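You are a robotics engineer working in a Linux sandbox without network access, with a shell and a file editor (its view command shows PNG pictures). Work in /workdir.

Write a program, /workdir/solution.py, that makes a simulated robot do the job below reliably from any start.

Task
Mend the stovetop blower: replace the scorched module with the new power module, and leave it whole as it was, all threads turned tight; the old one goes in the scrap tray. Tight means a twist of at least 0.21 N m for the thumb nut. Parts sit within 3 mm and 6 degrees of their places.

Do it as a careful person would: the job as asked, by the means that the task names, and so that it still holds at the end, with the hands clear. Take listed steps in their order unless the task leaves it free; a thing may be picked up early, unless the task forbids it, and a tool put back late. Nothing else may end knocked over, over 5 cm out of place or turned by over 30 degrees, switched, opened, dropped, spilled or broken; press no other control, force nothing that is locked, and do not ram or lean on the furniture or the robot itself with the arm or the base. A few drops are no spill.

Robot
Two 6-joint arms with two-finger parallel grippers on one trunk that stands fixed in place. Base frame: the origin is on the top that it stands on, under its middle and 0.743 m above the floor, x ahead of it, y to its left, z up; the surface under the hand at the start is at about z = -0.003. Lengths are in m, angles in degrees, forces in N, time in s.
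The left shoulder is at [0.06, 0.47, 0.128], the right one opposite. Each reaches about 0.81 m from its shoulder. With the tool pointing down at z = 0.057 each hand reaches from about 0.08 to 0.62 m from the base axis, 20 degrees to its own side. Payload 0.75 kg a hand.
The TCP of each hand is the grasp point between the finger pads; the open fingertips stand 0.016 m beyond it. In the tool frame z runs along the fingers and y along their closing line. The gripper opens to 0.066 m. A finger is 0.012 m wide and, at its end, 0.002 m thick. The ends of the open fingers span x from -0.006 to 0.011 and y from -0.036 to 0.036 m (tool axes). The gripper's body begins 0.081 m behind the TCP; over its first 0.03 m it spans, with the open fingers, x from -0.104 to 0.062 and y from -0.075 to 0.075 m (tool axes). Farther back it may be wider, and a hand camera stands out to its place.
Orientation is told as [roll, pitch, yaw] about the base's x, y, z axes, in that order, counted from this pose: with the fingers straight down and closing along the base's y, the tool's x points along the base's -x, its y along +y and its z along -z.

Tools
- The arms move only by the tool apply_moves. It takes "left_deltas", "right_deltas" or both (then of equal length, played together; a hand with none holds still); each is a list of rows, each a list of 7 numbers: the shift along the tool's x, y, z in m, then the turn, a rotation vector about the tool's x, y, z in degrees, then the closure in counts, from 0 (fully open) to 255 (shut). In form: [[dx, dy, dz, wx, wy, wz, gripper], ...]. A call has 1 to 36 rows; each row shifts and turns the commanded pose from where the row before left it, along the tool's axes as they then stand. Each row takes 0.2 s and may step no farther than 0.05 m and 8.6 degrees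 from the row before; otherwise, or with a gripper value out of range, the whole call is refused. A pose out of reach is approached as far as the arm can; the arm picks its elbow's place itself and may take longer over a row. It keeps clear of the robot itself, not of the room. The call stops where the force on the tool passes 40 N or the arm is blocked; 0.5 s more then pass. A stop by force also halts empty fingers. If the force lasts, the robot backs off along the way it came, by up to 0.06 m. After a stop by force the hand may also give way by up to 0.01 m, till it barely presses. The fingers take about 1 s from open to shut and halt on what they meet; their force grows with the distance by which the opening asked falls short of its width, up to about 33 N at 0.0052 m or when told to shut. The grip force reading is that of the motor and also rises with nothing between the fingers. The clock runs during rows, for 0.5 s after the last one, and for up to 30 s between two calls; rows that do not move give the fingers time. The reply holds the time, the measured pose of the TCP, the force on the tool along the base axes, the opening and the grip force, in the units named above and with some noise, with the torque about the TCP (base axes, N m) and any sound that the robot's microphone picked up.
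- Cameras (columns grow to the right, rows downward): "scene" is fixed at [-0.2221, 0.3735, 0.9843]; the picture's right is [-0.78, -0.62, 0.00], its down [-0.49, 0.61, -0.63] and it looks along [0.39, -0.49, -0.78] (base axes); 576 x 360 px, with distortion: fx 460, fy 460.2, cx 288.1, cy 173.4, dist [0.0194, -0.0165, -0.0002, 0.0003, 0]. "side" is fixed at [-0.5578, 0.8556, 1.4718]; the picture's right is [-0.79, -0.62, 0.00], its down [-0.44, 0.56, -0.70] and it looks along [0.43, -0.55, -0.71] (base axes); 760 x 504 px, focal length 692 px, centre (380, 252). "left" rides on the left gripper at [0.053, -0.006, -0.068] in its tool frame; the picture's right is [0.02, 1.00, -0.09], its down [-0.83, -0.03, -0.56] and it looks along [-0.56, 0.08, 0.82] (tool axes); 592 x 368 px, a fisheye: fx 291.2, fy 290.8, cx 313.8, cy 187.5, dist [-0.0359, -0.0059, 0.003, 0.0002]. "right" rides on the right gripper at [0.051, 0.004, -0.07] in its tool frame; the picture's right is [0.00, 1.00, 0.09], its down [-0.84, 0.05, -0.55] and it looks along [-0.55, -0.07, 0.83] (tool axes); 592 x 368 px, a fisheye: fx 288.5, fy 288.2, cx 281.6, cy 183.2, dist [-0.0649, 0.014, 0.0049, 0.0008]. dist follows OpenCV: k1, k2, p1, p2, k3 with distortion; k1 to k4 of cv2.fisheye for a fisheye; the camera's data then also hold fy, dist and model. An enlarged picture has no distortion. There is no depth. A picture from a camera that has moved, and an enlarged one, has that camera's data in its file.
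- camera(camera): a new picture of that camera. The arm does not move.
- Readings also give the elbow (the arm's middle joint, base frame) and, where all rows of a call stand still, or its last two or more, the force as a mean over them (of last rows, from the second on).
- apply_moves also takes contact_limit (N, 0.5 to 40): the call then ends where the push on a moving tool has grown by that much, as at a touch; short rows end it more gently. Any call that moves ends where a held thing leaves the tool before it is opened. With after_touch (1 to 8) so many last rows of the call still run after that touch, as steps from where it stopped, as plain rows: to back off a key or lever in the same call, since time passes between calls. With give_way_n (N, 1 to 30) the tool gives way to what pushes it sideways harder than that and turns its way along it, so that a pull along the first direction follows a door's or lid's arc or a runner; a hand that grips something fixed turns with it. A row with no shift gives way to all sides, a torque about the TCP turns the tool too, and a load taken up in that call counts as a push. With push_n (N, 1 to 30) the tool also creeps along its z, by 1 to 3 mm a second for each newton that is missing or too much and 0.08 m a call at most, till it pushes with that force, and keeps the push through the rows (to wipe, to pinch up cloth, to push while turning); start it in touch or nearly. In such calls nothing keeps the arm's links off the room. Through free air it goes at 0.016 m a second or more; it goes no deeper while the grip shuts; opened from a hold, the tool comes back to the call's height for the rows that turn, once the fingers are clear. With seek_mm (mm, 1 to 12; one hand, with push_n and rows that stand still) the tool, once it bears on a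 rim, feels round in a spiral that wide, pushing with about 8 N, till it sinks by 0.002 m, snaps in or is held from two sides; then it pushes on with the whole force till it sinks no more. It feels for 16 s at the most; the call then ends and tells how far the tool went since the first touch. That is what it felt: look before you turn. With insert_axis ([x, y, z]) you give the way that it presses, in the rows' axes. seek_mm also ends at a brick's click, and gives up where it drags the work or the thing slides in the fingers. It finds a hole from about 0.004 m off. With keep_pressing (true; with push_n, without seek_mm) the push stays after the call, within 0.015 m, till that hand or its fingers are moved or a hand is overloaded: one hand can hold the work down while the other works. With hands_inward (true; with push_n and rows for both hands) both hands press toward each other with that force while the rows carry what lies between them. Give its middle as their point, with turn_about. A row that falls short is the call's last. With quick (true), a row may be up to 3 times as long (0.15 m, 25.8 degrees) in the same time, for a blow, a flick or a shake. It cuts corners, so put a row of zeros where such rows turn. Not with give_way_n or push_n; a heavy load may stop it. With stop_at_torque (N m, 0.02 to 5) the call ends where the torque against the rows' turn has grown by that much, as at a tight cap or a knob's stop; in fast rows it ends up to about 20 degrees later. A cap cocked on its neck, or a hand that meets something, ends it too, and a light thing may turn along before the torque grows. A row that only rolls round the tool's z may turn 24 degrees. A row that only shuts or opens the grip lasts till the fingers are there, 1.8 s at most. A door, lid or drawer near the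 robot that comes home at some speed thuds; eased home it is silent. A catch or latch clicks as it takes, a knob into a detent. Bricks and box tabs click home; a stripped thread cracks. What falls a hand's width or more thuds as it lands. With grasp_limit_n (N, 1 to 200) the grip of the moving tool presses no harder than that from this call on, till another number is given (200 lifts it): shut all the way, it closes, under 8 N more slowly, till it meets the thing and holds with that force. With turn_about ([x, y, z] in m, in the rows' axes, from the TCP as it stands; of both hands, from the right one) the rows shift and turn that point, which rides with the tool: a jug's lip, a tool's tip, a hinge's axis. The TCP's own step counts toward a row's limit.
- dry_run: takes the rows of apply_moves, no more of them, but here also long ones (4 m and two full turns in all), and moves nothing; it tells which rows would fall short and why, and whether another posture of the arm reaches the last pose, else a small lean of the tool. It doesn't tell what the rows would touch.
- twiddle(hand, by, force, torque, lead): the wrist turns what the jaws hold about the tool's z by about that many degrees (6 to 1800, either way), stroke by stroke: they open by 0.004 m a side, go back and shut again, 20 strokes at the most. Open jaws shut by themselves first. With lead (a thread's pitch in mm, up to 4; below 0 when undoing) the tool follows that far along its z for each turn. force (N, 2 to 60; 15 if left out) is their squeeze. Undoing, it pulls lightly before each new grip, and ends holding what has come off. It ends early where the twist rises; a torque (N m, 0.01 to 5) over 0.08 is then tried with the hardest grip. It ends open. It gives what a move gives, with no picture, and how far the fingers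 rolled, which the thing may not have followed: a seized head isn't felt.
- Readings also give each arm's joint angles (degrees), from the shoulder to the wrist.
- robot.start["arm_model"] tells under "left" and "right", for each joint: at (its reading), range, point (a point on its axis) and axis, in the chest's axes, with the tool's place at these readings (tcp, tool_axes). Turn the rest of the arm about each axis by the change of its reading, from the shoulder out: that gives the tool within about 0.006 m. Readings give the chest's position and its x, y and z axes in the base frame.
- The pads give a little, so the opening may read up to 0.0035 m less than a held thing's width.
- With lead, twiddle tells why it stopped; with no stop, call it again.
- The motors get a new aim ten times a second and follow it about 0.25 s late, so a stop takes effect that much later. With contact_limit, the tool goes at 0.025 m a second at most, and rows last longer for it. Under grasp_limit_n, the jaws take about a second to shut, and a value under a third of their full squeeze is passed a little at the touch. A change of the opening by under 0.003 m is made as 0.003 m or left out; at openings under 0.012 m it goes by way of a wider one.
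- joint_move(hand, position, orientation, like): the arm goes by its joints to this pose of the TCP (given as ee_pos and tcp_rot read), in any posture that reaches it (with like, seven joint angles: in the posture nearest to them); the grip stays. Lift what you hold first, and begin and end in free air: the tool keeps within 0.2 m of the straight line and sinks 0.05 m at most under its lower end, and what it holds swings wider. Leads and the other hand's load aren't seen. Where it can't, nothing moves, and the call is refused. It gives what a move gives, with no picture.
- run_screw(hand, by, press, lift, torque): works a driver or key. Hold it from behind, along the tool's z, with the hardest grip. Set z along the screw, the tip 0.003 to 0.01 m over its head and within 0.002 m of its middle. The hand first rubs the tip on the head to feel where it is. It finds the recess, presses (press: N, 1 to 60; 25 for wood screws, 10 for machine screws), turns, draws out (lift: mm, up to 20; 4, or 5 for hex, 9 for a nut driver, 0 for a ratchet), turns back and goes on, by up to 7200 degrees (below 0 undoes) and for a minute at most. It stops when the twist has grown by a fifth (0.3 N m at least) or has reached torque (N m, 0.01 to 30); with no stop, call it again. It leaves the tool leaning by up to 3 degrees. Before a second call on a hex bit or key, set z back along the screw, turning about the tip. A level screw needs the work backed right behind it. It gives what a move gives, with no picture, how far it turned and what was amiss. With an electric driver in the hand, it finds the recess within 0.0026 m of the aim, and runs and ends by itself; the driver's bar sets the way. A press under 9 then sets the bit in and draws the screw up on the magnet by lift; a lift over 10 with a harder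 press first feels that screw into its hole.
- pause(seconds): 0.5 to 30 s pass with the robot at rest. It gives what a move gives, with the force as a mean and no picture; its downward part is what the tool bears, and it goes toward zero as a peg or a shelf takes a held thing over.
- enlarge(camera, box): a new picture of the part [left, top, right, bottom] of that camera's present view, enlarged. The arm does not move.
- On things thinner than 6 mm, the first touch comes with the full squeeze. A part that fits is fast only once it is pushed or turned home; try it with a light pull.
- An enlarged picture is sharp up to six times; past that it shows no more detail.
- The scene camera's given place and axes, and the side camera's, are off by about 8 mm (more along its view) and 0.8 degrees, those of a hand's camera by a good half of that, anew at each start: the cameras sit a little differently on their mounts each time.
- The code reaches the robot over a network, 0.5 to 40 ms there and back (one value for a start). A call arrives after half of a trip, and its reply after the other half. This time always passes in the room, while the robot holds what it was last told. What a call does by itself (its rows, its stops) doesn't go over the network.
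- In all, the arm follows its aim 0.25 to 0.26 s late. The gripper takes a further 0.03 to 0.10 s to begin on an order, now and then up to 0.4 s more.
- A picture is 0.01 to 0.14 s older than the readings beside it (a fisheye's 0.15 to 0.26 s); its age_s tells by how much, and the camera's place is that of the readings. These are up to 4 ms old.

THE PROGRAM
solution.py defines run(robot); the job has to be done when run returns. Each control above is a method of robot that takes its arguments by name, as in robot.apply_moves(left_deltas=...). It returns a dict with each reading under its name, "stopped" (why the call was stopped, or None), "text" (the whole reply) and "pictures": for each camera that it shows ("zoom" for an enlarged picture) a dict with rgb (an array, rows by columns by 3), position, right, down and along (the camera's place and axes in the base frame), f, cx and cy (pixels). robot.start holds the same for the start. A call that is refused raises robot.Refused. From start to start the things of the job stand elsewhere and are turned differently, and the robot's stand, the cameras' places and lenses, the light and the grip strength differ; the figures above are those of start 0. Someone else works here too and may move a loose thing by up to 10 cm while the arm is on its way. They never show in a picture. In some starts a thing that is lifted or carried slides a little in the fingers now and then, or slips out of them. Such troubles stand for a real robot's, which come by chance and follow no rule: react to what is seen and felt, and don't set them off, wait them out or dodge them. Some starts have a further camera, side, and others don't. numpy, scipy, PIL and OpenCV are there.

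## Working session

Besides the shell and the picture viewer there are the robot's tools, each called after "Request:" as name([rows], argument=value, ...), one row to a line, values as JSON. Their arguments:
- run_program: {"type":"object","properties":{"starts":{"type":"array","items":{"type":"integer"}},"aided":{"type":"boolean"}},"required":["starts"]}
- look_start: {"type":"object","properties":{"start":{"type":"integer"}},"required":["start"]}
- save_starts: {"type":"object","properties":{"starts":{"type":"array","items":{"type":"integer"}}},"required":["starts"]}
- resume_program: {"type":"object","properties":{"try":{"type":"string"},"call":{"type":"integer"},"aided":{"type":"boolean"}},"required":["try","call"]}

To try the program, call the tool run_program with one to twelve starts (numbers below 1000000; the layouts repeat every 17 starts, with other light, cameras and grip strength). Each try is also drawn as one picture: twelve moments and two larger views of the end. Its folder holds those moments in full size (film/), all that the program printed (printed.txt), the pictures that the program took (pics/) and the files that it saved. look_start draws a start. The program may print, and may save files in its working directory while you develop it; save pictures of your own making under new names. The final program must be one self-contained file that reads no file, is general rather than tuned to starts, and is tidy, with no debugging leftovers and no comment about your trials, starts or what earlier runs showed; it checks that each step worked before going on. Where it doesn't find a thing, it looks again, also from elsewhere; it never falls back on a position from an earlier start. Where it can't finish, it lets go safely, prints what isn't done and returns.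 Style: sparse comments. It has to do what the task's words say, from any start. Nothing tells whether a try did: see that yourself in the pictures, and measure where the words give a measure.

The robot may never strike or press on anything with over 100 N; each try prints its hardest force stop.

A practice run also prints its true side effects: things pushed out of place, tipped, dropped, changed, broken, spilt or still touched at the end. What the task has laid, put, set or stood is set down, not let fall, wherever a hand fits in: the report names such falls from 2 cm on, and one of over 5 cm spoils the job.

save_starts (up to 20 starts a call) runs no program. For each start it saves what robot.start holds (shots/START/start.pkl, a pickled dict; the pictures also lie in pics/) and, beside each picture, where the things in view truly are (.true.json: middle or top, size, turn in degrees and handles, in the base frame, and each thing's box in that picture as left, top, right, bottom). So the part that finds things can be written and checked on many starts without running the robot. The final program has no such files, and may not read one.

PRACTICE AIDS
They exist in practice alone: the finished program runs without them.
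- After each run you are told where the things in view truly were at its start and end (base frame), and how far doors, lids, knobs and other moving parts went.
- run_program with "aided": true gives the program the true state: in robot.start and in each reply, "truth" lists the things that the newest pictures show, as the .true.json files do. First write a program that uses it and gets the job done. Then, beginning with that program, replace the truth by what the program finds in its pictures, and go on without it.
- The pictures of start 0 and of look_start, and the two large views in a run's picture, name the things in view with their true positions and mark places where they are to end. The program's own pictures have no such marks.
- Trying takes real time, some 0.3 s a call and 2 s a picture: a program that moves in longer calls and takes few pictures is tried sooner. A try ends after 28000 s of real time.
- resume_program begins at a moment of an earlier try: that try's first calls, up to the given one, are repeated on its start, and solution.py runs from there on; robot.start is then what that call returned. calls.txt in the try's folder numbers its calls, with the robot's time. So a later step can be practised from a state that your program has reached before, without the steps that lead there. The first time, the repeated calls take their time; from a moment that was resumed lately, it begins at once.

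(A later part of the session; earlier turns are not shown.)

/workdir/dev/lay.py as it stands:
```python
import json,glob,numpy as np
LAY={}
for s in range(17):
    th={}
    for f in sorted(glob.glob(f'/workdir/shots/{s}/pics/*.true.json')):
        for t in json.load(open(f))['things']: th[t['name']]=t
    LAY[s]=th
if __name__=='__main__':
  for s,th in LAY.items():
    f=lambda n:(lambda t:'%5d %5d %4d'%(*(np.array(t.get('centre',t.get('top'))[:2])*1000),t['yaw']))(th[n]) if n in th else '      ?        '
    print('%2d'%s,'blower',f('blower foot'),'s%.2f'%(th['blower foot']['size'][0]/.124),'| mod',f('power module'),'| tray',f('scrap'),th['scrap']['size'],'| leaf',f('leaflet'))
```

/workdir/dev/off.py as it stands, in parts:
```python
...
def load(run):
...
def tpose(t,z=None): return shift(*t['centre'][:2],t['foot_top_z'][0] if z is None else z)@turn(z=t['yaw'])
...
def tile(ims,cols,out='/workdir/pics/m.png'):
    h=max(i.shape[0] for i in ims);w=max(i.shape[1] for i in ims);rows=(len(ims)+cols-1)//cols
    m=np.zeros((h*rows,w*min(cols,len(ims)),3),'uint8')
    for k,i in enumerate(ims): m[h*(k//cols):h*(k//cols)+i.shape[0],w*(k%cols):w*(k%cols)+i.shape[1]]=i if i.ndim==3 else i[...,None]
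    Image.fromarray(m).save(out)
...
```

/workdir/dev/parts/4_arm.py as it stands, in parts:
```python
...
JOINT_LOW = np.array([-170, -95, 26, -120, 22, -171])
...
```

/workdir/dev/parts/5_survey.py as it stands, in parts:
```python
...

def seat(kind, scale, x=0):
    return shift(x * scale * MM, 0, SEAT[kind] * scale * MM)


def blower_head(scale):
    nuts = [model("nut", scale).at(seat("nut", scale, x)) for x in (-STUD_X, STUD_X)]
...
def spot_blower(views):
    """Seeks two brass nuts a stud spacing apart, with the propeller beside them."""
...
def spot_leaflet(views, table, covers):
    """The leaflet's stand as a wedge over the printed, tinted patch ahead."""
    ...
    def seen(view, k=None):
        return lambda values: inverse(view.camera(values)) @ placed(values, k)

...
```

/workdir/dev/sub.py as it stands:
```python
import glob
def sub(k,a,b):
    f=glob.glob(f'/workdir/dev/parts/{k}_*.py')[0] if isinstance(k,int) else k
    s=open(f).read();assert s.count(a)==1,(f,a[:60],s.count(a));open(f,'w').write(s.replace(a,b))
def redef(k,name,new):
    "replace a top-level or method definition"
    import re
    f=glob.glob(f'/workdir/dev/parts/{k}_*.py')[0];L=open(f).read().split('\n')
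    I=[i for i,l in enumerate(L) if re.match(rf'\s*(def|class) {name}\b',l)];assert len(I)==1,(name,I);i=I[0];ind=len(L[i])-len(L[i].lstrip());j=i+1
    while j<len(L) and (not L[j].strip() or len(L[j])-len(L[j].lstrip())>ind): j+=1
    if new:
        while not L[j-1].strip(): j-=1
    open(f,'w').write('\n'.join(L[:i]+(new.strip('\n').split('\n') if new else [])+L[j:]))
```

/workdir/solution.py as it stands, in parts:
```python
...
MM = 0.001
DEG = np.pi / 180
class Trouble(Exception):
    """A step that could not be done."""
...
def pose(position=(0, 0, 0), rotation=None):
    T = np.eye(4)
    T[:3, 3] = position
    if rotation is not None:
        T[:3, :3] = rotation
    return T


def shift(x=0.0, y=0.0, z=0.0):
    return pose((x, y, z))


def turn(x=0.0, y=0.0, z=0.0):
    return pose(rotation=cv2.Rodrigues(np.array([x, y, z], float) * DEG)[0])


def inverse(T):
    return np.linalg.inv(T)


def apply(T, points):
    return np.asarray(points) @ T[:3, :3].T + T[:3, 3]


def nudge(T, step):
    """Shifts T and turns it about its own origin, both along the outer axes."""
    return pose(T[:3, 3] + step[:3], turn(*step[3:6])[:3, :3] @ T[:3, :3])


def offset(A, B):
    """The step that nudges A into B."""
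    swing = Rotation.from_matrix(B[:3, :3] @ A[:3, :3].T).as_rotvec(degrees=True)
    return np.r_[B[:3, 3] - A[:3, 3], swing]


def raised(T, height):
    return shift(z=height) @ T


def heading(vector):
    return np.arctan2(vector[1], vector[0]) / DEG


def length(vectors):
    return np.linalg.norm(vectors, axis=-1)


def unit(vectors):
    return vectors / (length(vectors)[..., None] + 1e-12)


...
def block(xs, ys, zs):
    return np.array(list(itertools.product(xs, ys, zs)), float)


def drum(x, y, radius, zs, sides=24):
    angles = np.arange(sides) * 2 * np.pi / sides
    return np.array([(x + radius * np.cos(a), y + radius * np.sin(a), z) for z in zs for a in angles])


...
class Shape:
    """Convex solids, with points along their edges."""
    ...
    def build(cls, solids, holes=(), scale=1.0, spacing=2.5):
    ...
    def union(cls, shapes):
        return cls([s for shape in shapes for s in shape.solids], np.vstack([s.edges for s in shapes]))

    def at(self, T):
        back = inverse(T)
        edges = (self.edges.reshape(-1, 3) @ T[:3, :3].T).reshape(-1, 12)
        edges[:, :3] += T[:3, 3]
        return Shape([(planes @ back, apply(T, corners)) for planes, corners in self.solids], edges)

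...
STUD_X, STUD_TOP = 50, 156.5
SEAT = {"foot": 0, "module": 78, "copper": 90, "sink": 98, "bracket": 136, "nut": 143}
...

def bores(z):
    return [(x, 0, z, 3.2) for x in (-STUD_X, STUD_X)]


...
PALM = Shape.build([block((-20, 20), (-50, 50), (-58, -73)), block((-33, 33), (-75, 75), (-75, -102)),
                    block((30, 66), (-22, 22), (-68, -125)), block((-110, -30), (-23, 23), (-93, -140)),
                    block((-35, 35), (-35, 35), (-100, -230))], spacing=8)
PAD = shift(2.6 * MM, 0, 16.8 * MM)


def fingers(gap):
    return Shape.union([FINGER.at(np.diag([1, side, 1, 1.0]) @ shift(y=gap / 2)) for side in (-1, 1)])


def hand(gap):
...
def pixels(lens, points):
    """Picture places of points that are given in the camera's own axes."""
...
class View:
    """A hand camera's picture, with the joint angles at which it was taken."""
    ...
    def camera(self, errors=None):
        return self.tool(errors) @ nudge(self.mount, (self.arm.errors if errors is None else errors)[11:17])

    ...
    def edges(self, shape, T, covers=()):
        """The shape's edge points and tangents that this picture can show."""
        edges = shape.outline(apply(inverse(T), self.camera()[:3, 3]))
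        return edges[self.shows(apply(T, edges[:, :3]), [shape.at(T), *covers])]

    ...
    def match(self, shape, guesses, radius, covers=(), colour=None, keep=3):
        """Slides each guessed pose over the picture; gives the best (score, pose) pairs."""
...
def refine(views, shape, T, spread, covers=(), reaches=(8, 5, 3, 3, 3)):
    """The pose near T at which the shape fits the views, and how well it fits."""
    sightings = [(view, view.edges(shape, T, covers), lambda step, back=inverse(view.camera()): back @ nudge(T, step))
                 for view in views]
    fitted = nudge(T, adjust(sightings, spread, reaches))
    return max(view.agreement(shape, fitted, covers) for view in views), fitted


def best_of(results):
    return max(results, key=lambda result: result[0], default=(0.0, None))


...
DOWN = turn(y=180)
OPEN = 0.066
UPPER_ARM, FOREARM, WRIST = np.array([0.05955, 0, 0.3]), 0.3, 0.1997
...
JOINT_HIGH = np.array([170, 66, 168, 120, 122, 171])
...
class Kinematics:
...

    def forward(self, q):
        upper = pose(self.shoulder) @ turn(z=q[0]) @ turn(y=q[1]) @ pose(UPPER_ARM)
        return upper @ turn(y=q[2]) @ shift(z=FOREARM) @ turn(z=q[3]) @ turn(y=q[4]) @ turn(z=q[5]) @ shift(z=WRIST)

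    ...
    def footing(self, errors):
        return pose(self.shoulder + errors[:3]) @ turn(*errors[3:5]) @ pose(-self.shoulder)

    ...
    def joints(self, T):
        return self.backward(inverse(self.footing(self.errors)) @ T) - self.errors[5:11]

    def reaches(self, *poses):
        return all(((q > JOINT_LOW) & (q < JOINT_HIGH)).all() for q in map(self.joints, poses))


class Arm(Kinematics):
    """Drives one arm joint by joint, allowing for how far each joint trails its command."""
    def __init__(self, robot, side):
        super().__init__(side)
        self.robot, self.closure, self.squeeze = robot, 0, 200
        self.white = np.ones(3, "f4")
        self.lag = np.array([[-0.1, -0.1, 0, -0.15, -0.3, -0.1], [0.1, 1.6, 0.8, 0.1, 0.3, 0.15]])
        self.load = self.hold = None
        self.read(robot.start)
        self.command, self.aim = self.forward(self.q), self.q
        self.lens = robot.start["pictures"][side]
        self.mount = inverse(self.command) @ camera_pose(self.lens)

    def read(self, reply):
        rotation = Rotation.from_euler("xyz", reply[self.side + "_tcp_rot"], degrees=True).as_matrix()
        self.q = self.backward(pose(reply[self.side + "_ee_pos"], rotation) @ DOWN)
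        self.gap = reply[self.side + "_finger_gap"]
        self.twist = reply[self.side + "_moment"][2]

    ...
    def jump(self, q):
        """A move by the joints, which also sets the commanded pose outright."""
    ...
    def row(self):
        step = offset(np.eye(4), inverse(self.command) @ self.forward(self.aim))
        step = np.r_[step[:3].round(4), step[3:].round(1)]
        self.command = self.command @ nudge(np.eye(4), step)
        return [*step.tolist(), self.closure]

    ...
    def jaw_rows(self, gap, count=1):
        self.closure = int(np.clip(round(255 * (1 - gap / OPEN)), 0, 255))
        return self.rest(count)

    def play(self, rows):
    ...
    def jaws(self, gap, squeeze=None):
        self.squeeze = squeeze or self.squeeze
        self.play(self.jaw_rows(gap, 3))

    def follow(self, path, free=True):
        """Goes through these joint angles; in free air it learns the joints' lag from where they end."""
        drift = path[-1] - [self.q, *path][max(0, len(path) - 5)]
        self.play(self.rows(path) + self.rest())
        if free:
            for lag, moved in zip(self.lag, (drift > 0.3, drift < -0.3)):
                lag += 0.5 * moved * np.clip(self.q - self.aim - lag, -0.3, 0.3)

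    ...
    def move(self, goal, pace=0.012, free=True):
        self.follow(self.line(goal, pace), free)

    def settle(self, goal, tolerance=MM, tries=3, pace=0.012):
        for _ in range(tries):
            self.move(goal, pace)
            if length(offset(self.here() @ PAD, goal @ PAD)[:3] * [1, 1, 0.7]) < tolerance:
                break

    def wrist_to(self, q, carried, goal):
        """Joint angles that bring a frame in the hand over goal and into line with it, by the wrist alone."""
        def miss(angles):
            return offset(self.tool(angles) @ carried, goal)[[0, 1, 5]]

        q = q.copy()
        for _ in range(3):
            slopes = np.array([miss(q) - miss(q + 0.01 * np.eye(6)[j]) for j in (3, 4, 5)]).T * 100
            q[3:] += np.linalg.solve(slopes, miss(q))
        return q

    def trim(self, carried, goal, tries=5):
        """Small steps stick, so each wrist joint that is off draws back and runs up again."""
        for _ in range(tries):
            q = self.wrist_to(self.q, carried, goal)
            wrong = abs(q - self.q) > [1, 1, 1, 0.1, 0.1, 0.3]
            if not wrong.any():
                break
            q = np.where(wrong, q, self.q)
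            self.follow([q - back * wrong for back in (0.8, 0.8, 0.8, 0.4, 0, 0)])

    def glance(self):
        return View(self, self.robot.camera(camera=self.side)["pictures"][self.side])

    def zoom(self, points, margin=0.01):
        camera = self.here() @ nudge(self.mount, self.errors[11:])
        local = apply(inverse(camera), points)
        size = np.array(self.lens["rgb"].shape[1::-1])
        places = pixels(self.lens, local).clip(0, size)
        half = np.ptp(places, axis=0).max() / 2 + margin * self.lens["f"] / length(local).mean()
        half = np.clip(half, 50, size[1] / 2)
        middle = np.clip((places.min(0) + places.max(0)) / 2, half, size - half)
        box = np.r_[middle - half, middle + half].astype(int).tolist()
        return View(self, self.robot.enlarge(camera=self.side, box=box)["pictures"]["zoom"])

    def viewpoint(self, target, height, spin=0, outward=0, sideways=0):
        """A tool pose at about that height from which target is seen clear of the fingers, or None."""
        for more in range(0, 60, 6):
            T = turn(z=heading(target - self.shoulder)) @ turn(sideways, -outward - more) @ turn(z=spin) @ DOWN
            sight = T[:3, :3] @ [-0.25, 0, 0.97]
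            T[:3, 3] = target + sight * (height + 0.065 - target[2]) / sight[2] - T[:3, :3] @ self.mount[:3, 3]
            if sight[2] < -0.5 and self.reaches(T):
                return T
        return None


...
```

```bash
cd /workdir/dev && python3 - <<'E'
from sub import *
sub(2,'''def bores(z):''','''def seat(kind, scale, x=0):
    return shift(x * scale * MM, 0, SEAT[kind] * scale * MM)


def bores(z):''')
redef(5,'seat','')
sub(2,'''PAD = shift(2.6 * MM, 0, 16.8 * MM)
''','''PAD = shift(2.6 * MM, 0, 16.8 * MM)
SLEEVE = Shape.build([drum(0, 0, 42, (-30, 330), 8)], spacing=15)
POLE = Shape.build([np.vstack([drum(0, 0, 58, (-10, 25), 12), drum(0, 0, 36, [125], 12)]),
                    apply(shift(z=100) @ turn(y=-22), drum(0, 0, 24, (0, 600), 8))], spacing=10)
BASES = [Shape.build([block((-90, 190), (y - 110, y + 110), (-10, 25)), drum(60, y, 90, (25, 180), 12)], spacing=15)
         for y in (-470, 470)]
''')
redef(2,'hand','')
sub(4,'''    def forward(self, q):
        upper = pose(self.shoulder) @ turn(z=q[0]) @ turn(y=q[1]) @ pose(UPPER_ARM)
        return upper @ turn(y=q[2]) @ shift(z=FOREARM) @''','''    def elbow(self, q):
        return pose(self.shoulder) @ turn(z=q[0]) @ turn(y=q[1]) @ pose(UPPER_ARM) @ turn(y=q[2])

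    def forward(self, q):
        return self.elbow(q) @ shift(z=FOREARM) @''')
sub(4,'''        self.white = np.ones(3, "f4")
''','''        self.white = None
''')
sub(4,'''        self.load = self.hold = None
''','')
redef(4,'wrist_to','''
    def dipped(self, carried, goal):
        """Joint angles that bring a frame in the hand to goal by the shoulder and the wrist alone."""
        def miss(angles):
            return offset(self.tool(angles) @ carried, goal)[[0, 1, 2, 5]]

        q, used = self.q.copy(), [1, 3, 4, 5]
        for _ in range(4):
            slopes = np.array([miss(q) - miss(q + step) for step in 0.01 * np.eye(6)[used]]).T * 100
            q[used] += np.linalg.solve(slopes, miss(q))
        return q
''')
redef(4,'trim','''
    def trim(self, carried, goal, tries=5):
        """Small steps stick, so each wrist joint that is off draws back and runs up again."""
        for _ in range(tries):
            q = self.dipped(carried, goal)
            wrong = abs(q - self.q) > [np.inf, np.inf, np.inf, 0.1, 0.1, 0.3]
            if not wrong.any():
                break
            q = np.where(wrong, q, self.q)
            self.follow([q - back * wrong for back in (0.8, 0.8, 0.8, 0.4, 0, 0)])

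    def dip(self, depth):
        """Lowers the command by the shoulder alone."""
        angle = depth / length(self.here()[:2, 3] - self.shoulder[:2]) / DEG
        rows = []
        for _ in range(3):
            self.aim = self.aim + [0, angle / 3, 0, 0, 0, 0]
            rows.append(self.row())
        self.play(rows + self.rest(1))

    def touch_down(self, most=0.012):
        """Goes down till something bears the hand or its load, then takes the pressure off."""
        start = self.here()[2, 3]
        for depth in np.arange(2 * MM, most + 4 * MM, 2 * MM):
            self.dip(2 * MM)
            if self.here()[2, 3] > start - depth + 3 * MM:
                break
        note("touch", depth * 1e3, (start - self.here()[2, 3]) * 1e3)
        self.relax()

    def relax(self):
        self.aim = self.q - self.lag.mean(0)
        self.play([self.row()] + self.rest(1))
''')
redef(4,'glance','''
    def glance(self):
        picture = self.robot.camera(camera=self.side)["pictures"][self.side]
        if self.white is None:
            colours = np.asarray(picture["rgb"], "f4")[30:150].reshape(-1, 3) + 1
            bright = colours[colours.mean(1) >= np.median(colours.mean(1))]
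            self.white = np.median(bright / bright.mean(1, keepdims=True), axis=0)
        return View(self, picture)
''')
E
mv parts/5_survey.py parts/6_survey.py
cat > parts/5_bench.py <<'E'
# ---------------------------------------------------------------- the bench and the ways across it

AMPLE = 0.015
JOINT_PACE = np.array([4, 3, 4, 6, 6, 12])
JOINT_LEVER = np.array([0.5, 0.5, 0.45, 0.25, 0.25, 0.12]) * DEG


class Thing:
    """A part, with its pose kept in the frame of the foot or the hand that carries it."""

    def __init__(self, name, kind, scale, colour=None, x=0):
        self.name, self.kind, self.colour = name, kind, colour
        self.shape = model(kind, scale)
        self.seat = seat(kind, scale, x) if kind in SEAT else None
        self.carrier = self.local = None

    def here(self):
        return self.carrier.here() @ self.local if self.carrier else self.local

    def place(self, T, carrier=None):
        self.carrier, self.local = carrier, inverse(carrier.here()) @ T if carrier else T

    def body(self):
        return self.shape.at(self.here())


class Bench:
    """All that is known of the work place."""

    def __init__(self, robot):
        self.arms = [Worker(robot, side, self) for side in ("left", "right")]
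        self.things, self.fixtures = [], [POLE, *BASES]
        self.foot, self.table, self.scale = None, -0.005, 1.0

    def add(self, *details, carrier=None, **more):
        thing = Thing(*details, self.scale, **more)
        if carrier:
            thing.carrier, thing.local = carrier, thing.seat
        self.things.append(thing)
        return thing

    def carried_by(self, carrier):
        return [thing for thing in self.things if thing.carrier is carrier]

    def bodies(self, skip=()):
        return self.fixtures + [thing.body() for thing in self.things if thing not in skip and thing.local is not None]


class Worker(Arm):
    """An arm that keeps clear of what stands on the bench."""

    def __init__(self, robot, side, bench):
        super().__init__(robot, side)
        self.bench = bench
        self.home = shift(0.25, 0.4 * self.sign, 0.36) @ DOWN

    def limbs(self, q):
        return [PALM.at(self.tool(q)), SLEEVE.at(self.footing(self.errors) @ self.elbow(q + self.errors[5:11]))]

    def obstacles(self, skip=()):
        others = [limb for arm in self.bench.arms if arm is not self for limb in arm.limbs(arm.q)]
        return self.bench.bodies([*skip, *self.bench.carried_by(self)]) + others

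    def room(self, T, gap, obstacles, limit=AMPLE):
        """The hand's clearance at a working pose; the fingers may come closer than the rest."""
        if not self.reaches(T):
            return -1
        limit = fingers(gap).at(raised(T, 4 * MM)).clearance(obstacles, limit - 4 * MM) + 4 * MM
        for limb in self.limbs(self.joints(T)):
            limit = limb.clearance(obstacles, min(limit, limb.low[2] - self.bench.table))
        return limit

    def via(self, T, height, inward):
        T = raised(T, max(0, height - T[2, 3]))
        home = unit((self.home[:3, 3] - T[:3, 3]) * [1, 1, 0])
        poses = (pose(home * (inward + 0.01 * k)) @ T for k in range(20))
        return next((self.joints(T) for T in poses if self.reaches(T)), self.joints(self.home))

    def route(self, goal):
        """Joint angles to pass on a clear way to goal."""
        def clearance(q):
            shapes = [moving.at(self.tool(q)), *self.limbs(q)]
            return min(shape.clearance(obstacles, min(0.05, shape.low[2] - self.bench.table)) for shape in shapes)

        def clear(a, b):
            span, gone = length((b - a) * JOINT_LEVER), 0
            while gone < span:
                q = a + (b - a) * gone / span
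                free = clearance(q)
                if free < min([margin] + [max(slack, 0) * 0.6 + 0.25 * length((q - end) * JOINT_LEVER) + min(slack, 0)
                                          for end, slack in ends]):
                    return False
                gone += max(0.7 * free, 0.006)
            return True

        moving = Shape.union([fingers(self.gap)] + [thing.shape.at(thing.local) for thing in self.bench.carried_by(self)])
        obstacles, margin = self.obstacles(), 0.012 + 2 * self.doubt
        ends = [(q, clearance(q) - MM) for q in (self.q, self.joints(goal))]
        if not self.reaches(goal) or ends[1][1] < 0:
            raise Trouble("the hand doesn't fit where it has to go")
        for inward, height in itertools.product((0, 0.06, 0.15), (0, 0.14, 0.2, 0.25, 0.3, 0.34, 0.39)):
            vias = [self.via(T, height, inward) for T in (self.here(), goal)]
            stops = [ends[0][0], *vias, ends[1][0]]
            if all(clear(stops[k], stops[k + 1]) for k in (1, 0, 2)):
                return stops
        raise Trouble("there is no clear way for the arm")

    def travel(self, goal):
        stops, path = self.route(goal), [self.q]
        for a, b in zip(stops, stops[1:]):
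            if abs(b - a).max() > 0.1:
                count = int((abs(b - a) / JOINT_PACE).max() + 3)
                path += [a + (b - a) * (1 - np.cos(np.pi * k / count)) / 2 for k in range(1, count + 1)]
        self.follow(path)

    def overlook(self, target, height, spin=0, outward=0, sideways=0):
        """Takes the camera to where it sees target; tells whether there is such a place."""
        obstacles, margin = self.obstacles(), 0.015 + 3 * self.doubt
        for higher in (0, 0.03, 0.06, 0.1, 0.15, 0.2):
            T = self.viewpoint(target, height + higher, spin, outward, sideways)
            if T is not None and self.room(T, OPEN, obstacles, 2 * margin) > margin:
                self.travel(T)
                return True
        return False
E
cat > parts/7_look.py <<'E'
# ---------------------------------------------------------------- keeping track of things

SYMMETRY = {"nut": 20, "module": 90, "copper": 180, "sink": 180, "tray": 180, "bracket": 360, "foot": 360}
SURE = {"nut": 0.55, "module": 0.55, "copper": 0.45, "sink": 0.35, "tray": 0.35, "bracket": 0.35, "foot": 0.3}


def assembly(bench, thing):
    """The shape of a thing with all that is mounted on it, and the shapes that may hide it."""
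    parts = bench.carried_by(thing)
    return Shape.union([thing.shape] + [part.shape.at(part.local) for part in parts]), bench.bodies([thing, *parts])


def locate(bench, view, thing, T, radius):
    """Fits a thing to the view within radius of T; gives the score and the pose."""
    shape, covers = assembly(bench, thing)
    free = thing.carrier or thing.kind == "bracket"
    spread = [0.004, 0.004, 0.004, 3, 3, 3] if free else [0.005, 0.005, 0.0015, 0.2, 0.2, 6]
    yaws = (0,) if thing.kind == "nut" else (-5, 0, 5)
    guesses = [T] + [G for _, G in view.match(shape, [nudge(T, [0] * 5 + [yaw]) for yaw in yaws], radius, covers, keep=2)]
    return best_of([refine([view], shape, G, spread, covers) for G in guesses])


def look(arm, thing, radius=0.02):
    """Measures a thing, or the blower that it is mounted on; gives the view, or None if it isn't there."""
    bench = arm.bench
    whole = bench.foot if thing.carrier is bench.foot else thing
    view = arm.zoom(whole.body().corners, radius)
    score, T = locate(bench, view, whole, whole.here(), radius)
    note("look", whole.name, score, offset(whole.here(), T) * [1e3, 1e3, 1e3, 1, 1, 1], show=(view, *assembly(bench, whole), T))
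    if score < SURE[whole.kind]:
        return None
    whole.place(T, whole.carrier)
    return view


def misfit(bench, view, thing):
    """Measures how a mounted part sits; gives its offset from the seat in the blower's axes."""
    tight = thing.kind == "nut"
    spread = [0.0004, 0.0004, 0.004, 1, 1, 0.01] if tight else [0.002, 0.002, 0.002, 2, 2, 2]
    covers = bench.bodies([thing])
    score, T = best_of([refine([view], thing.shape, raised(thing.here(), height), spread, covers)
                        for height in (-2 * MM, 0, 2 * MM)])
    note("misfit", thing.name, score, offset(thing.seat, inverse(bench.foot.here()) @ T) * [1e3, 1e3, 1e3, 1, 1, 1], show=(view, thing.shape, covers, T))
    if score < SURE[thing.kind] * 0.8:
        raise Trouble(f"the {thing.name} isn't seen in its seat")
    return offset(thing.seat, inverse(bench.foot.here()) @ T)


def on_table(T):
    return -0.07 < T[0, 3] < 0.58 and abs(T[1, 3]) < 0.6


def candidates(bench, views, thing, radius=0.2):
    """Poses at which the thing may stand under these views, the likeliest first."""
    shape, found = assembly(bench, thing)[0], []
    yaws = (0,) if thing.kind == "nut" else range(0, SYMMETRY[thing.kind], 10)
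    for view in views:
        eye = view.camera()
        sight = view.tool()[:3, :3] @ [-0.25, 0, 0.97]
        centre = eye[:3, 3] + sight * (bench.table - eye[2, 3]) / sight[2]
        found += view.match(shape, [pose(centre) @ turn(z=yaw) for yaw in yaws], radius, colour=thing.colour)
    return [T for score, T in sorted(found, key=lambda result: -result[0]) if on_table(T)]


def confirm(arm, thing, T):
    """Takes a close look at a place where the thing may be."""
    bench = arm.bench
    corners = apply(T, thing.shape.corners)
    if not arm.overlook(corners.mean(0), max(0.2, corners[:, 2].max() + 0.13)):
        return False
    view = arm.zoom(corners, 0.04)
    score, T = locate(bench, view, thing, T, 0.04)
    note("confirm", thing.name, score, T[:3, 3] * 1e3, show=(view, *assembly(bench, thing), T))
    if score >= SURE[thing.kind]:
        thing.place(T)
    return score >= SURE[thing.kind]


def nearest_arm(bench, T):
    return min(bench.arms, key=lambda arm: length(T[:3, 3] - arm.shoulder))


def scan(bench):
    """Pictures of the whole table from both hands."""
    views = []
    for arm in bench.arms:
        arm.travel(arm.home)
    for arm in bench.arms:
        for x, y, z, yaw in ((0.13, 0.29, 0.36, 0), (0.08, 0.14, 0.36, 0), (0.2, 0.12, 0.34, 70), (0.3, 0.2, 0.34, 0)):
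            T = arm.tool(arm.via(shift(x, y * arm.sign, z) @ turn(z=-yaw * arm.sign) @ turn(y=10) @ DOWN, 0, 0))
            arm.travel(T)
            views.append(arm.glance())
        arm.travel(arm.home)
    return views


def search(bench, thing, views=None):
    """Finds a thing that isn't where it was last seen."""
    thing.place(None)
    for T in candidates(bench, views or scan(bench), thing)[:6]:
        arm = nearest_arm(bench, T)
        found = confirm(arm, thing, T)
        arm.travel(arm.home)
        if found:
            return
    raise Trouble(f"the {thing.name} can't be found")


def tune(arm, known):
    """Calibrates an arm on views of the whole blower from all round."""
    bench, views = arm.bench, []
    T = bench.foot.here()
    crown = apply(T, [0, 0, 0.14])
    for spin, outward, sideways in ((0, 0, 0), (50, 25, 15), (100, 5, -15), (150, 20, 0), (60, 30, -20), (0, 35, 0),
                                    (-60, 10, -20), (-100, 25, 20), (-150, 10, 0), (-30, 5, 20)):
        if arm.overlook(crown, 0.285 + outward * MM, spin, outward, sideways):
            views.append(arm.zoom([crown], 0.095))
    arm.travel(arm.home)
    return calibrate(arm, views, T, bench.scale, known)
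E
cat > parts/8_work.py <<'E'
# ---------------------------------------------------------------- handling

# where the fingertips go (mm), the hand's turns, the width (mm) and the squeeze (N)
GRIP = {"nut": ((0, 0, 3.2), range(0, 360, 30), 25, 15), "bracket": ((0, -7, 21), (90, 270), 28, 200),
        "sink": ((0, 0, 2), (0, 180), 50, 200), "copper": ((0, 0, 3.2), (0, 180), 40, 200),
        "module": ((0, 0, 5), (0, 90, 180, 270), 40, 25)}
BACK = shift(z=-0.055)
SPIRAL = [(0, 0), (0, 0), (1, 0), (-1, 0), (0, 1), (0, -1), (1.3, 1.3), (-1.3, -1.3), (1.3, -1.3), (-1.3, 1.3)]


def width(bench, thing):
    return GRIP[thing.kind][2] * bench.scale * MM


def opening(bench, thing):
    return min(OPEN, width(bench, thing) + (0.01 if thing.kind == "nut" else 0.018))


def holds(arm, thing):
    return abs(arm.gap - width(arm.bench, thing)) < 4 * MM and arm.closure == 255


def grips(bench, thing):
    """Tool poses in the thing's frame with a small cost for leaning, the upright ones first."""
    point, spins = np.array(GRIP[thing.kind][0]) * bench.scale * MM, GRIP[thing.kind][1]
    for lean, spin in itertools.product((0, 8, -8, 16, -16, 25, -25), spins):
        grip = pose(point) @ turn(z=spin) @ DOWN @ turn(y=lean) @ inverse(PAD)
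        if PALM.at(grip).clearance([thing.shape], AMPLE) > 2 * MM:
            yield abs(lean) * 0.3 * MM, grip


def seats(bench, thing):
    return [bench.foot.here() @ thing.seat @ turn(z=yaw) for yaw in range(0, 360, SYMMETRY[thing.kind])]


def stud_top(bench):
    return bench.foot.here()[2, 3] + STUD_TOP * bench.scale * MM


def lift(bench, T):
    """How far a thing at T has to rise to be free."""
    mounted = length(T[:2, 3] - bench.foot.here()[:2, 3]) < 0.06 and T[2, 3] > bench.table + 0.05
    return stud_top(bench) - T[2, 3] + 0.014 if mounted else 0.04


def lying(bench, thing):
    """The pose in which a thing rests on the table; the bracket leans back on a blade."""
    tilts = np.arange(-60, -20, 0.2) if thing.kind == "bracket" else [0]
    corners = thing.shape.corners - [0, -0.005, 0.015]
    T = turn(x=max(tilts, key=lambda tilt: apply(turn(x=tilt), corners)[:, 2].min()))
    return raised(T, bench.table - apply(T, thing.shape.corners)[:, 2].min())


def parking(arms, thing):
    """Free places on the table that these arms can reach, the handiest first."""
    bench = arms[0].bench
    others, rest = bench.bodies([thing]), lying(bench, thing)
    spots = np.mgrid[0.03:0.46:0.025, -0.35:0.36:0.025].reshape(2, -1).T
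    reach = np.array([length(spots - arm.shoulder[:2]) for arm in arms])
    cost = abs(length(spots - bench.foot.here()[:2, 3]) - 0.2) + abs(reach - 0.32).max(0)
    spots = spots[[k for k in cost.argsort() if 0.2 < reach[:, k].min() and reach[:, k].max() < 0.57]]
    places = []
    for margin in (0.06, 0.045, 0.03, 0.02):
        for spot, yaw in itertools.product(spots, (0,) if thing.kind == "nut" else range(0, 360, 45)):
            T = shift(*spot) @ turn(z=yaw) @ rest
            if thing.shape.at(T).clearance(others, margin) >= margin:
                places += [T @ turn(z=spin) for spin in (range(0, 360, 60) if thing.kind == "nut" else (0,))]
            if len(places) >= 60:
                return places
    return places


def room_at(arm, thing, T, grip, obstacles):
    tool = T @ grip
    if not arm.reaches(tool @ BACK, raised(tool, lift(arm.bench, T))):
        return -1
    return arm.room(tool, opening(arm.bench, thing), obstacles)


def best_place(arm, thing, grip, places):
    obstacles, best = arm.obstacles([thing]), (-1, None)
    for T in places:
        best = best_of([best, (room_at(arm, thing, T, grip, obstacles), T)])
        if best[0] >= AMPLE - MM:
            break
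    return best


def best_grip(arm, thing, places):
    """The grip that leaves the hand most room, both here and at one of the places."""
    obstacles, best = arm.obstacles([thing]), (0, None)
    for cost, grip in grips(arm.bench, thing):
        room = room_at(arm, thing, thing.here(), grip, obstacles) if AMPLE - cost > best[0] else -1
        if room - cost > best[0]:
            best = best_of([best, (min(room, best_place(arm, thing, grip, places)[0]) - cost, grip)])
    note("grip", thing.name, best[0] * 1e3)
    return best[1]


def approach(arm, thing, choose):
    """Brings the open hand over a thing, following it if it has been moved; gives the grip and the view."""
    bench = arm.bench
    arm.jaws(opening(bench, thing))
    for _ in range(4):
        grip, expected = choose(), thing.here()
        if grip is None:
            raise Trouble(f"the hand can't get at the {thing.name}")
        arm.travel(expected @ grip @ BACK)
        view = look(arm, thing)
        if not view:
            search(bench, thing.carrier or thing)
        elif length(offset(expected, thing.here()) * [1, 1, 1, MM, MM, MM]) < 0.008:
            return grip, view
    raise Trouble(f"the {thing.name} doesn't stay in place")


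def pick(arm, thing, places):
    bench = arm.bench
    grip, _ = approach(arm, thing, lambda: best_grip(arm, thing, places))
    tool = thing.here() @ grip
    arm.settle(tool @ shift(z=-0.012))
    arm.settle(tool, pace=0.004)
    arm.jaws(0, GRIP[thing.kind][3])
    note("closed", thing.name, (arm.gap - width(bench, thing)) * 1e3, offset(tool, arm.here()) * [1e3, 1e3, 1e3, 1, 1, 1])
    if not holds(arm, thing):
        let_go(arm, thing)
        raise Trouble(f"the fingers missed the {thing.name}")
    height = lift(bench, thing.here())
    thing.place(thing.here(), arm)
    arm.move(raised(arm.here(), height), 0.004, free=False)
    check_load(arm, thing)


def check_load(arm, thing):
    if not holds(arm, thing) or not look(arm, thing, 0.012):
        raise Trouble(f"the {thing.name} has slipped")


def let_go(arm, thing):
    arm.jaws(opening(arm.bench, thing))
    arm.move(arm.here() @ BACK, 0.008)


def lower(arm, thing, T):
    arm.move(raised(T, 3 * MM) @ inverse(thing.local), 0.004, free=False)
    arm.touch_down()


def bring(arm, thing, places):
    """Takes a thing and holds it over one of the places, which it gives."""
    if thing.carrier is not arm:
        pick(arm, thing, places)
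    room, T = best_place(arm, thing, inverse(thing.local), places)
    if room <= 0:
        raise Trouble(f"there is no room to put the {thing.name} down")
    arm.travel(raised(T, lift(arm.bench, T)) @ inverse(thing.local))
    check_load(arm, thing)
    return T


def set_down(arm, thing, places):
    lower(arm, thing, bring(arm, thing, places))
    thing.place(thing.here())
    let_go(arm, thing)
    if not look(arm, thing):
        search(arm.bench, thing)


def thread_on(arm, thing, goal):
    """Feels for the studs with the part's holes."""
    bench = arm.bench
    holes = np.array([[-1, 0, 0], [1, 0, 0]]) * STUD_X * bench.scale * MM * (thing.kind != "nut")
    for x, y in SPIRAL:
        mouth = shift(1.2 * MM * x, 1.2 * MM * y, stud_top(bench) - goal[2, 3]) @ goal
        arm.settle(raised(mouth, 4 * MM) @ inverse(thing.local), pace=0.003)
        arm.trim(thing.local, mouth)
        arm.dip(thing.here()[2, 3] - mouth[2, 3] + 5 * MM)
        check_load(arm, thing)
        depth = stud_top(bench) - apply(thing.here(), holes)[:, 2]
        note("entry", x, y, depth * 1e3, offset(goal, thing.here()) * [1e3, 1e3, 1e3, 1, 1, 1])
        if depth.min() > 2.2 * MM:
            return
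        arm.move(raised(arm.here(), depth.max() + 0.01), 0.004, free=False)
        check_load(arm, thing)
    raise Trouble(f"the {thing.name} doesn't go onto the studs")


def mount(arm, thing):
    bench = arm.bench
    goal = bring(arm, thing, seats(bench, thing))
    if thing.kind == "module":
        arm.settle(raised(goal, 7 * MM) @ inverse(thing.local), pace=0.005)
        check_load(arm, thing)
        arm.trim(thing.local, raised(goal, 2 * MM))
        arm.touch_down()
    else:
        thread_on(arm, thing, goal)
        if thing.kind == "nut":
            arm.touch_down()
        else:
            lower(arm, thing, goal)
    note("mounted", thing.name, offset(goal, thing.here()) * [1e3, 1e3, 1e3, 1, 1, 1])
    rise = thing.here()[2, 3] - goal[2, 3] if thing.kind == "nut" else 0
    thing.carrier, thing.local = bench.foot, raised(thing.seat, rise)
    let_go(arm, thing)
    view = look(arm, thing)
    if not view:
        raise Trouble("the blower has moved")
    misfit(bench, view, thing)


# ---------------------------------------------------------------- the thumb nuts

STROKE, PITCH = 80, 1.25 * MM


class Spanner:
    """Open fingers astride a nut, which turn it in strokes that stay clear of the motor and the blades."""

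    def __init__(self, arm, nut):
        self.arm, self.nut, self.bench = arm, nut, arm.bench
        self.wide = opening(self.bench, nut)
        nut.local = raised(nut.seat, nut.local[2, 3] - nut.seat[2, 3])
        grip, view = approach(arm, nut, self.choose)
        self.pad = nut.local @ grip @ PAD
        self.rise = self.measure(view)
        arm.settle(self.bench.foot.here() @ self.pad @ inverse(PAD) @ shift(z=-0.025))
        self.centre()

    def choose(self):
        obstacles, yaws = self.arm.obstacles([self.nut]), range(0, 360, 10)
        tips = raised(self.bench.foot.here() @ self.nut.seat, 3.2 * MM)
        tools = [tips @ turn(z=yaw) @ DOWN @ inverse(PAD) for yaw in yaws]
        room = np.array([self.arm.room(raised(T, 4 * MM), self.wide, obstacles) for T in tools])
        swept = np.min([np.roll(room, k) for k in range(-STROKE // 20, STROKE // 20 + 1)], axis=0)
        merit, T = best_of([(least + 0.01 * own, T) for least, own, T in zip(swept, room, tools)
                            if self.arm.reaches(T @ BACK) and abs(self.arm.joints(T)[5]) < JOINT_HIGH[5] - STROKE / 2])
        note("stroke room", merit * 1e3, heading((inverse(self.bench.foot.here()) @ T)[:2, 0]), self.arm.joints(T))
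        return inverse(self.nut.here()) @ T if merit > 4 * MM else None

    def centre(self):
        self.axis = self.bench.foot.here() @ self.pad
        self.arm.settle(self.axis @ inverse(PAD), pace=0.004)
        self.arm.trim(PAD, self.axis, 2)
        self.angle = 0

    def measure(self, view=None):
        """How far the nut stands above its seat."""
        view = view or look(self.arm, self.nut)
        if not view:
            raise Trouble("the blower has moved")
        self.rise = misfit(self.bench, view, self.nut)[2]
        self.nut.local = raised(self.nut.seat, self.rise)
        return self.rise

    def keep_centred(self):
        miss = offset(self.bench.foot.here() @ self.pad, self.arm.here() @ PAD)
        note("off centre", miss[:3] * 1e3, self.arm.gap * 1e3)
        if length(miss[:2]) > 2 * MM or abs(miss[2]) > 1.3 * MM:
            self.arm.move(raised(self.arm.here(), 6 * MM), 0.003)
            self.centre()

    def station(self, angle):
        q = self.arm.dipped(PAD, self.axis @ turn(z=angle))
        return np.r_[self.arm.q[:3], q[3:]]

    def swing(self, angle, step=20):
        """Rows that turn the hand about the nut, clockwise from above, to this angle."""
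        angles = np.linspace(self.angle, angle, int(np.ceil(abs(angle - self.angle) / step)) + 1)
        stations, self.angle = [self.station(a) for a in angles], angle
        return self.arm.rows(stations[1:], stations[0]) + self.arm.rest(1)

    def strokes(self, sense, count, squeeze):
        arm, rows = self.arm, []
        for _ in range(count):
            rows += self.swing(-sense * STROKE / 2) + arm.jaw_rows(0)
            rows += self.swing(sense * STROKE / 2) + arm.jaw_rows(self.wide)
        arm.squeeze = squeeze
        arm.play(rows)

    def step(self, angle):
        """One short turn with the full grip; gives the twist that the wrist bears after it."""
        arm, sense, rows = self.arm, np.sign(angle), []
        if abs(self.angle + angle) > STROKE / 2 or arm.closure < 255:
            rows = arm.jaw_rows(self.wide) + self.swing(-sense * STROKE / 2) + arm.jaw_rows(0, 2)
        arm.squeeze = 200
        arm.play(rows + self.swing(self.angle + angle, 6))
        note("step", self.angle, (arm.aim - arm.q)[5], arm.twist, arm.gap * 1e3, (arm.here()[2, 3] - self.axis[2, 3]) * 1e3 - 16.8)
        return sense * (0.225 * (arm.aim - arm.q)[5] + arm.twist) / 2


def undo(arm, nut):
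    spanner = Spanner(arm, nut)
    for _ in range(10):
        spanner.step(-8)
    arm.jaws(spanner.wide)
    heights = [spanner.measure()]
    while len(heights) < 3 or heights[-1] < 5 * MM or heights[-1] > heights[-3] + 0.8 * MM:
        if len(heights) > 20:
            raise Trouble(f"the {nut.name} doesn't come loose")
        spanner.keep_centred()
        spanner.strokes(-1, 3, 15)
        heights.append(spanner.measure())
    let_go(arm, nut)


def do_up(arm, nut):
    spanner = Spanner(arm, nut)
    for _ in range(20):
        count = min(3, int((spanner.rise - 0.9 * MM) / PITCH * 360 / STROKE))
        if count < 1:
            break
        spanner.strokes(1, count, 15)
        spanner.measure()
        spanner.keep_centred()
    twist = 0
    for _ in range(80):
        twist = spanner.step(16 if twist < 0.2 else 4)
        if twist > 0.38:
            break
    arm.relax()
    arm.jaws(spanner.wide)
    spanner.measure()
    let_go(arm, nut)
E
cat > parts/9_job.py <<'E'
# ---------------------------------------------------------------- the job

class Job:
    def __init__(self, robot):
        self.bench = Bench(robot)
        self.steps = [(self.survey,)]

    def survey(self):
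        bench = self.bench
        for arm in bench.arms:
            arm.jump(arm.joints(arm.home))
        views = scan(bench)
        score, T = spot_blower(views)
        note("blower", score, T[:3, 3] * 1e3)
        bench.foot = bench.add("blower", "foot")
        bench.foot.place(T)
        bench.add("bracket", "bracket", carrier=bench.foot)
        bench.fixtures.append(spot_leaflet(views, bench.table, bench.bodies()))
        note("leaflet", bench.fixtures[-1].corners[:, :2].mean(0) * 1e3)
        self.arm = nearest_arm(bench, T)
        self.helper = next(arm for arm in bench.arms if arm is not self.arm)
        T, bench.scale = tune(self.arm, False)
        note("tuned", T[:3, 3] * 1e3, heading(T[:2, 0]), bench.scale * 100)
        bench.things, bench.table = [], T[2, 3]
        bench.foot = foot = bench.add("blower", "foot")
        foot.place(T)
        self.old = bench.add("scorched module", "module", carrier=foot)
        stack = [bench.add(name, kind, carrier=foot)
                 for name, kind in (("copper plate", "copper"), ("heat sink", "sink"), ("motor bracket", "bracket"))]
        nuts = [bench.add(name, "nut", carrier=foot, colour="brass", x=x)
                for name, x in (("first nut", -STUD_X), ("second nut", STUD_X))]
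        self.new = bench.add("power module", "module", colour="white")
        self.tray = bench.add("scrap tray", "tray", colour="red")
        for thing in (self.new, self.tray):
            search(bench, thing, views)
        self.steps += [(self.fetch,)]
        for nut in nuts:
            self.steps += [(undo, self.arm, nut), (self.park, nut)]
        self.steps += [(self.park, part) for part in stack[::-1]] + [(self.scrap,)]
        self.steps += [(mount, self.arm, part) for part in (self.new, *stack)]
        for nut in nuts:
            self.steps += [(mount, self.arm, nut), (do_up, self.arm, nut)]
        self.steps += [(self.arm.travel, self.arm.home)]

    def within_reach(self, thing):
        return length(thing.here()[:2, 3] - self.arm.shoulder[:2]) < 0.55

    def fetch(self):
        if not (self.within_reach(self.new) and self.within_reach(self.tray)):
            tune(self.helper, True)
        if not self.within_reach(self.new):
            set_down(self.helper, self.new, parking(self.bench.arms, self.new))
            self.helper.travel(self.helper.home)

    def park(self, thing):
        set_down(self.arm, thing, parking([self.arm], thing))

    def scrap(self):
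        arm = self.arm
        if not self.within_reach(self.tray):
            set_down(arm, self.old, parking(self.bench.arms, self.old))
            arm.travel(arm.home)
            arm = self.helper
        if not confirm(arm, self.tray, self.tray.here()):
            search(self.bench, self.tray)
        set_down(arm, self.old, [raised(self.tray.here(), 4 * MM) @ turn(z=yaw) for yaw in range(0, 360, 90)])
        arm.travel(arm.home)


def run(robot):
    job = Job(robot)
    while job.steps:
        action, *details = job.steps.pop(0)
        action(*details)
E
cat > debug.py <<'E'

# ---- practice harness
import pickle,os,time,traceback,copy,json
np.set_printoptions(suppress=True,linewidth=200,precision=1)
class Rec:
    def __init__(s,r,n): s.r=r;s.n=n;s.start=r.start;s.Refused=r.Refused;s.clock=0
    def __getattr__(s,k):
        def f(**kw):
            s.n+=1;x=getattr(s.r,k)(**kw);s.clock=x.get('clock',s.clock)
            ex=[l for l in x['text'].split('\n') if k in('apply_moves','joint_move') and not l.startswith(('clock','left_','right_','chest','left joints','right joints'))]
            if ex or x['stopped']: note('!!',x['stopped'],ex)
            return x
        return f
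LOG=open('log.txt','w');REC=None;JOB=None;os.makedirs('dbg',exist_ok=True)
def dump(name,extra=None):
    for a in JOB.bench.arms: a.robot=None
    try:
        with open(name,'wb') as f: P(f).dump((JOB,extra))
    finally:
        for a in JOB.bench.arms: a.robot=REC
class P(pickle.Pickler):
    def persistent_id(s,o):
        if (isinstance(o,type) or type(o).__name__=='function') and globals().get(o.__name__) is o: return o.__name__
        if isinstance(o,Shape) and hasattr(o,'key'): return o.key
class U(pickle.Unpickler):
    def persistent_load(s,k): return globals()[k] if isinstance(k,str) else model(*k)
_model=model
def model(*a):
    m=_model(*a);m.key=a;return m
def _vs(v):
    d=dict(v.__dict__);d.pop('image');d['lens']={k:x for k,x in dict(v.lens).items()};return d
def _vl(v,d):
    v.__dict__.update(d)
View.__getstate__=_vs
def _as(a):
    d=dict(a.__dict__);d['lens']=dict(a.lens,rgb=np.zeros((368,592,0)));return d
Arm.__getstate__=_as
def note(*a,show=None):
    f=lambda x:'%.2f'%x if isinstance(x,(float,np.floating)) else '['+' '.join('%.1f'%v for v in x.ravel())+']' if isinstance(x,np.ndarray) else str(x)
    print(REC.n,*map(f,a),file=LOG,flush=True)
    if show:
        v,shape,covers,T=show;im=(255*(v.image/255).clip(0,1)**0.75).astype('u1')
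        if T is not None:
          for u in pixels(v.lens,apply(inverse(v.camera())@T,v.edges(shape,T,covers)[:,:3])): cv2.circle(im,tuple((u*16).round().astype(int).tolist()),12,(0,255,0),-1,cv2.LINE_AA,4)
        cv2.putText(im,' '.join([str(REC.n),*map(f,a[:3])]),(5,22),0,.7,(255,255,0),2);k=f'dbg/{REC.n:04d}_{a[0]}'
        cv2.imwrite(k+'.jpg',im[...,::-1]);dump(k+'.pkl',(v,a[1],T))
_cal=calibrate
def calibrate(arm,views,*a):
    dump(f'dbg/{REC.n:04d}_calib.pkl',(views,a));return _cal(arm,views,*a)
_scan=scan
def scan(*a):
    V=_scan(*a);dump(f'dbg/{REC.n:04d}_scan.pkl',V);return V
def label(st): return ' '.join(getattr(x,'__name__',getattr(x,'name','')) for x in st)
def run(robot):
    global REC,JOB
    R=os.environ.get('RES') or (open('/workdir/dev/resume.txt').read().strip() if robot.start['clock']>0.5 else '')
    REC=Rec(robot,int(R.split('/')[-1].split('_')[0]) if R else 0)
    if R:
        JOB=U(open(R,'rb')).load()[0]
        for a in JOB.bench.arms: a.robot=REC
    else: JOB=Job(REC)
    t=time.time()
    try:
        while JOB.steps:
            dump(f'dbg/{REC.n:04d}_step.pkl');st=JOB.steps.pop(0);note('=====',label(st),int(REC.clock),int(time.time()-t))
            st[0](*st[1:])
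        print('done',REC.n,int(time.time()-t))
    except Exception as e:
        note(traceback.format_exc());print('FAILED at',REC.n,label(st),repr(e))
E
cat > ../build.sh <<'E'
#!/bin/bash
# ./build.sh  -> practice build with harness ; ./build.sh final -> clean
cd /workdir; python3 - "$1" <<'P'
import glob,sys,re
s='\n\n\n'.join(open(f).read().strip('\n') for f in sorted(glob.glob('dev/parts/*.py')))+'\n'
if sys.argv[1]=='final': s=re.sub(r'(?m)^\s*note\(.*\n','',s)
else: s+=open('dev/debug.py').read()
compile(s,'solution.py','exec');open('solution.py','w').write(s);print(len(s.split('\n')),'lines')
P
E
chmod +x ../build.sh; ../build.sh; grep -n "power module\|scorched" ../runs/019_start3/printed.txt | head -3; head -20 ../runs/023_start34/calls.txt
```

```text
1435 lines
1 1.3 s joint_move
2 2.5 s joint_move
3 5.2 s apply_moves
4 5.2 s camera
5 7.4 s apply_moves
6 7.4 s camera
7 9.2 s apply_moves
8 9.2 s camera
9 11.0 s apply_moves
10 11.0 s camera
11 12.6 s apply_moves
12 12.6 s enlarge
13 14.2 s apply_moves
14 14.2 s enlarge
15 16.8 s apply_moves
16 19.5 s apply_moves
17 19.6 s camera
18 21.7 s apply_moves
19 21.7 s camera
20 23.5 s apply_moves
```

```bash
cd /workdir/dev && sed -i 's/\[1-8\]\*/[1-9]*/' off.py && cat > plan.py <<'E'
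from off import *
from lay import LAY
import traceback
class Fake:
    def __init__(s,k): s.start=pickle.load(open(f'/workdir/shots/{k}/start.pkl','rb'))
def follow(s,path,free=True):
    bad=[q for q in path if ((q<JOINT_LOW-3)|(q>JOINT_HIGH+3)).any()]
    if bad: print('   LIMIT',bad[0].round())
    s.q=s.aim=path[-1]
Arm.follow=follow
def jaws(s,g,sq=None): s.gap=g or W[0];s.closure=0 if g else 255
Arm.jaws=jaws;W=[0];Arm.trim=Arm.touch_down=Arm.relax=lambda *a:None
_pick=pick
def pick(a,t,p): W[0]=width(a.bench,t);_pick(a,t,p);L=inverse(t.local);OUT.append('lean%d'%round(np.arccos(min(1,-L[2,2]))/DEG))
def look(*a): return True
def misfit(*a): return np.zeros(6)
def thread_on(*a): pass
def undo(a,n): Spanner(a,n);let_go(a,n)
do_up=undo
def note(*a,**k):
    if a[0] in('grip','stroke room'): OUT.append('%s:%d'%(a[1][:3],a[2]) if a[0]=='grip' else 'str:%d'%a[1])
Arm.zoom=Arm.glance=lambda *a:None
def spot_blower(v): return 1,tpose(L['blower foot'])
def spot_leaflet(*a):
    t=L['leaflet'];wedge = np.vstack([block((-20, 230), (-250, 250), (0, 10)), block((160, 230), (-250, 250), [290])])
    return Shape.build([wedge], spacing=10).at(tpose(t)@turn(z=90)@shift(-.1))
def calibrate(a,v,T,s,k): a.doubt=2*MM;OUT.append(f'{a.side}{len(v)}');return T,L['blower foot']['size'][0]/.124
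def search(b,t,v=None):
    x=L['scrap'];t.place(tpose(L['power module']) if t.kind=='module' else shift(*x['top'][:2],b.table)@turn(z=x['yaw']));a=nearest_arm(b,t.here());assert confirm(a,t,t.here());a.travel(a.home)
def locate(b,v,t,T,r): return 1,T
ims=[]
for k in map(int,sys.argv[1:]):
    L=LAY[k];OUT=[];t=time.time();job=Job(Fake(k));im=None
    try:
        while job.steps:
            st=job.steps.pop(0);st[0](*st[1:])
            if st[0].__name__=='scrap':
                im=np.full((280,440,3),255,'u1')
                for b in job.bench.bodies():
                    for _,c in b.solids: cv2.polylines(im,[cv2.convexHull((np.c_[220-c[:,1]*400,240-c[:,0]*400]).astype('i4'))],True,(0,0,0))
                cv2.putText(im,str(k),(400,20),0,.7,(255,0,0));ims.append(im)
    except Trouble as e: OUT.append('FAIL '+st[0].__name__+' '+str(e)+' '+str([f.name for f in traceback.extract_tb(e.__traceback__)][2:]))
    print(k,int(time.time()-t),' '.join(OUT).replace(' lean0',''),flush=True)
if ims: tile(ims,3)
E
(python3 plan.py 0 1 2 3 4 5 6 7 > /tmp/a.txt 2>&1 &) ; OMP_NUM_THREADS=1 python3 plan.py 8 9 10 11 12 13 14 15 16; cat /tmp/a.txt
```

```text
Traceback (most recent call last):
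  File "/workdir/dev/plan.py", line 36, in <module>
    st=job.steps.pop(0);st[0](*st[1:])
                        ~~~~~^^^^^^^^^
  File "/workdir/dev/parts/9_job.py", line 11, in survey
    arm.jump(arm.joints(arm.home))
    ~~~~~~~~^^^^^^^^^^^^^^^^^^^^^^
  File "/workdir/dev/parts/4_arm.py", line 78, in jump
    self.read(self.robot.joint_move(hand=self.side, position=position.tolist(), orientation=angles.tolist(),
              ^^^^^^^^^^^^^^^^^^^^^
AttributeError: 'Fake' object has no attribute 'joint_move'Traceback (most recent call last):
  File "/workdir/dev/plan.py", line 36, in <module>
    st=job.steps.pop(0);st[0](*st[1:])
                        ~~~~~^^^^^^^^^
  File "/workdir/dev/parts/9_job.py", line 11, in survey
    arm.jump(arm.joints(arm.home))
    ~~~~~~~~^^^^^^^^^^^^^^^^^^^^^^
  File "/workdir/dev/parts/4_arm.py", line 78, in jump
    self.read(self.robot.joint_move(hand=self.side, position=position.tolist(), orientation=angles.tolist(),
              ^^^^^^^^^^^^^^^^^^^^^
AttributeError: 'Fake' object has no attribute 'joint_move'
```

```bash
cd /workdir/dev && sed -i 's/^Arm.follow=follow/Arm.follow=follow;Arm.jump=lambda s,q:follow(s,[q])/' plan.py && export OMP_NUM_THREADS=1 OPENBLAS_NUM_THREADS=1; (python3 plan.py 0 1 2 3 4 5 6 7 > /tmp/a.txt 2>&1 &) ; python3 plan.py 8 9 10 11 12 13 14 15 16; cat /tmp/a.txt
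```

```text
Traceback (most recent call last):
  File "/workdir/dev/plan.py", line 36, in <module>
    st=job.steps.pop(0);st[0](*st[1:])
                        ~~~~~^^^^^^^^^
  File "/workdir/dev/parts/9_job.py", line 13, in survey
    score, T = spot_blower(views)
               ~~~~~~~~~~~^^^^^^^
  File "/workdir/dev/parts/6_survey.py", line 13, in spot_blower
    eye = view.camera()[:3, 3]
          ^^^^^^^^^^^
AttributeError: 'NoneType' object has no attribute 'camera'Traceback (most recent call last):
  File "/workdir/dev/plan.py", line 36, in <module>
    st=job.steps.pop(0);st[0](*st[1:])
                        ~~~~~^^^^^^^^^
  File "/workdir/dev/parts/9_job.py", line 13, in survey
    score, T = spot_blower(views)
               ~~~~~~~~~~~^^^^^^^
  File "/workdir/dev/parts/6_survey.py", line 13, in spot_blower
    eye = view.camera()[:3, 3]
          ^^^^^^^^^^^
AttributeError: 'NoneType' object has no attribute 'camera'
```

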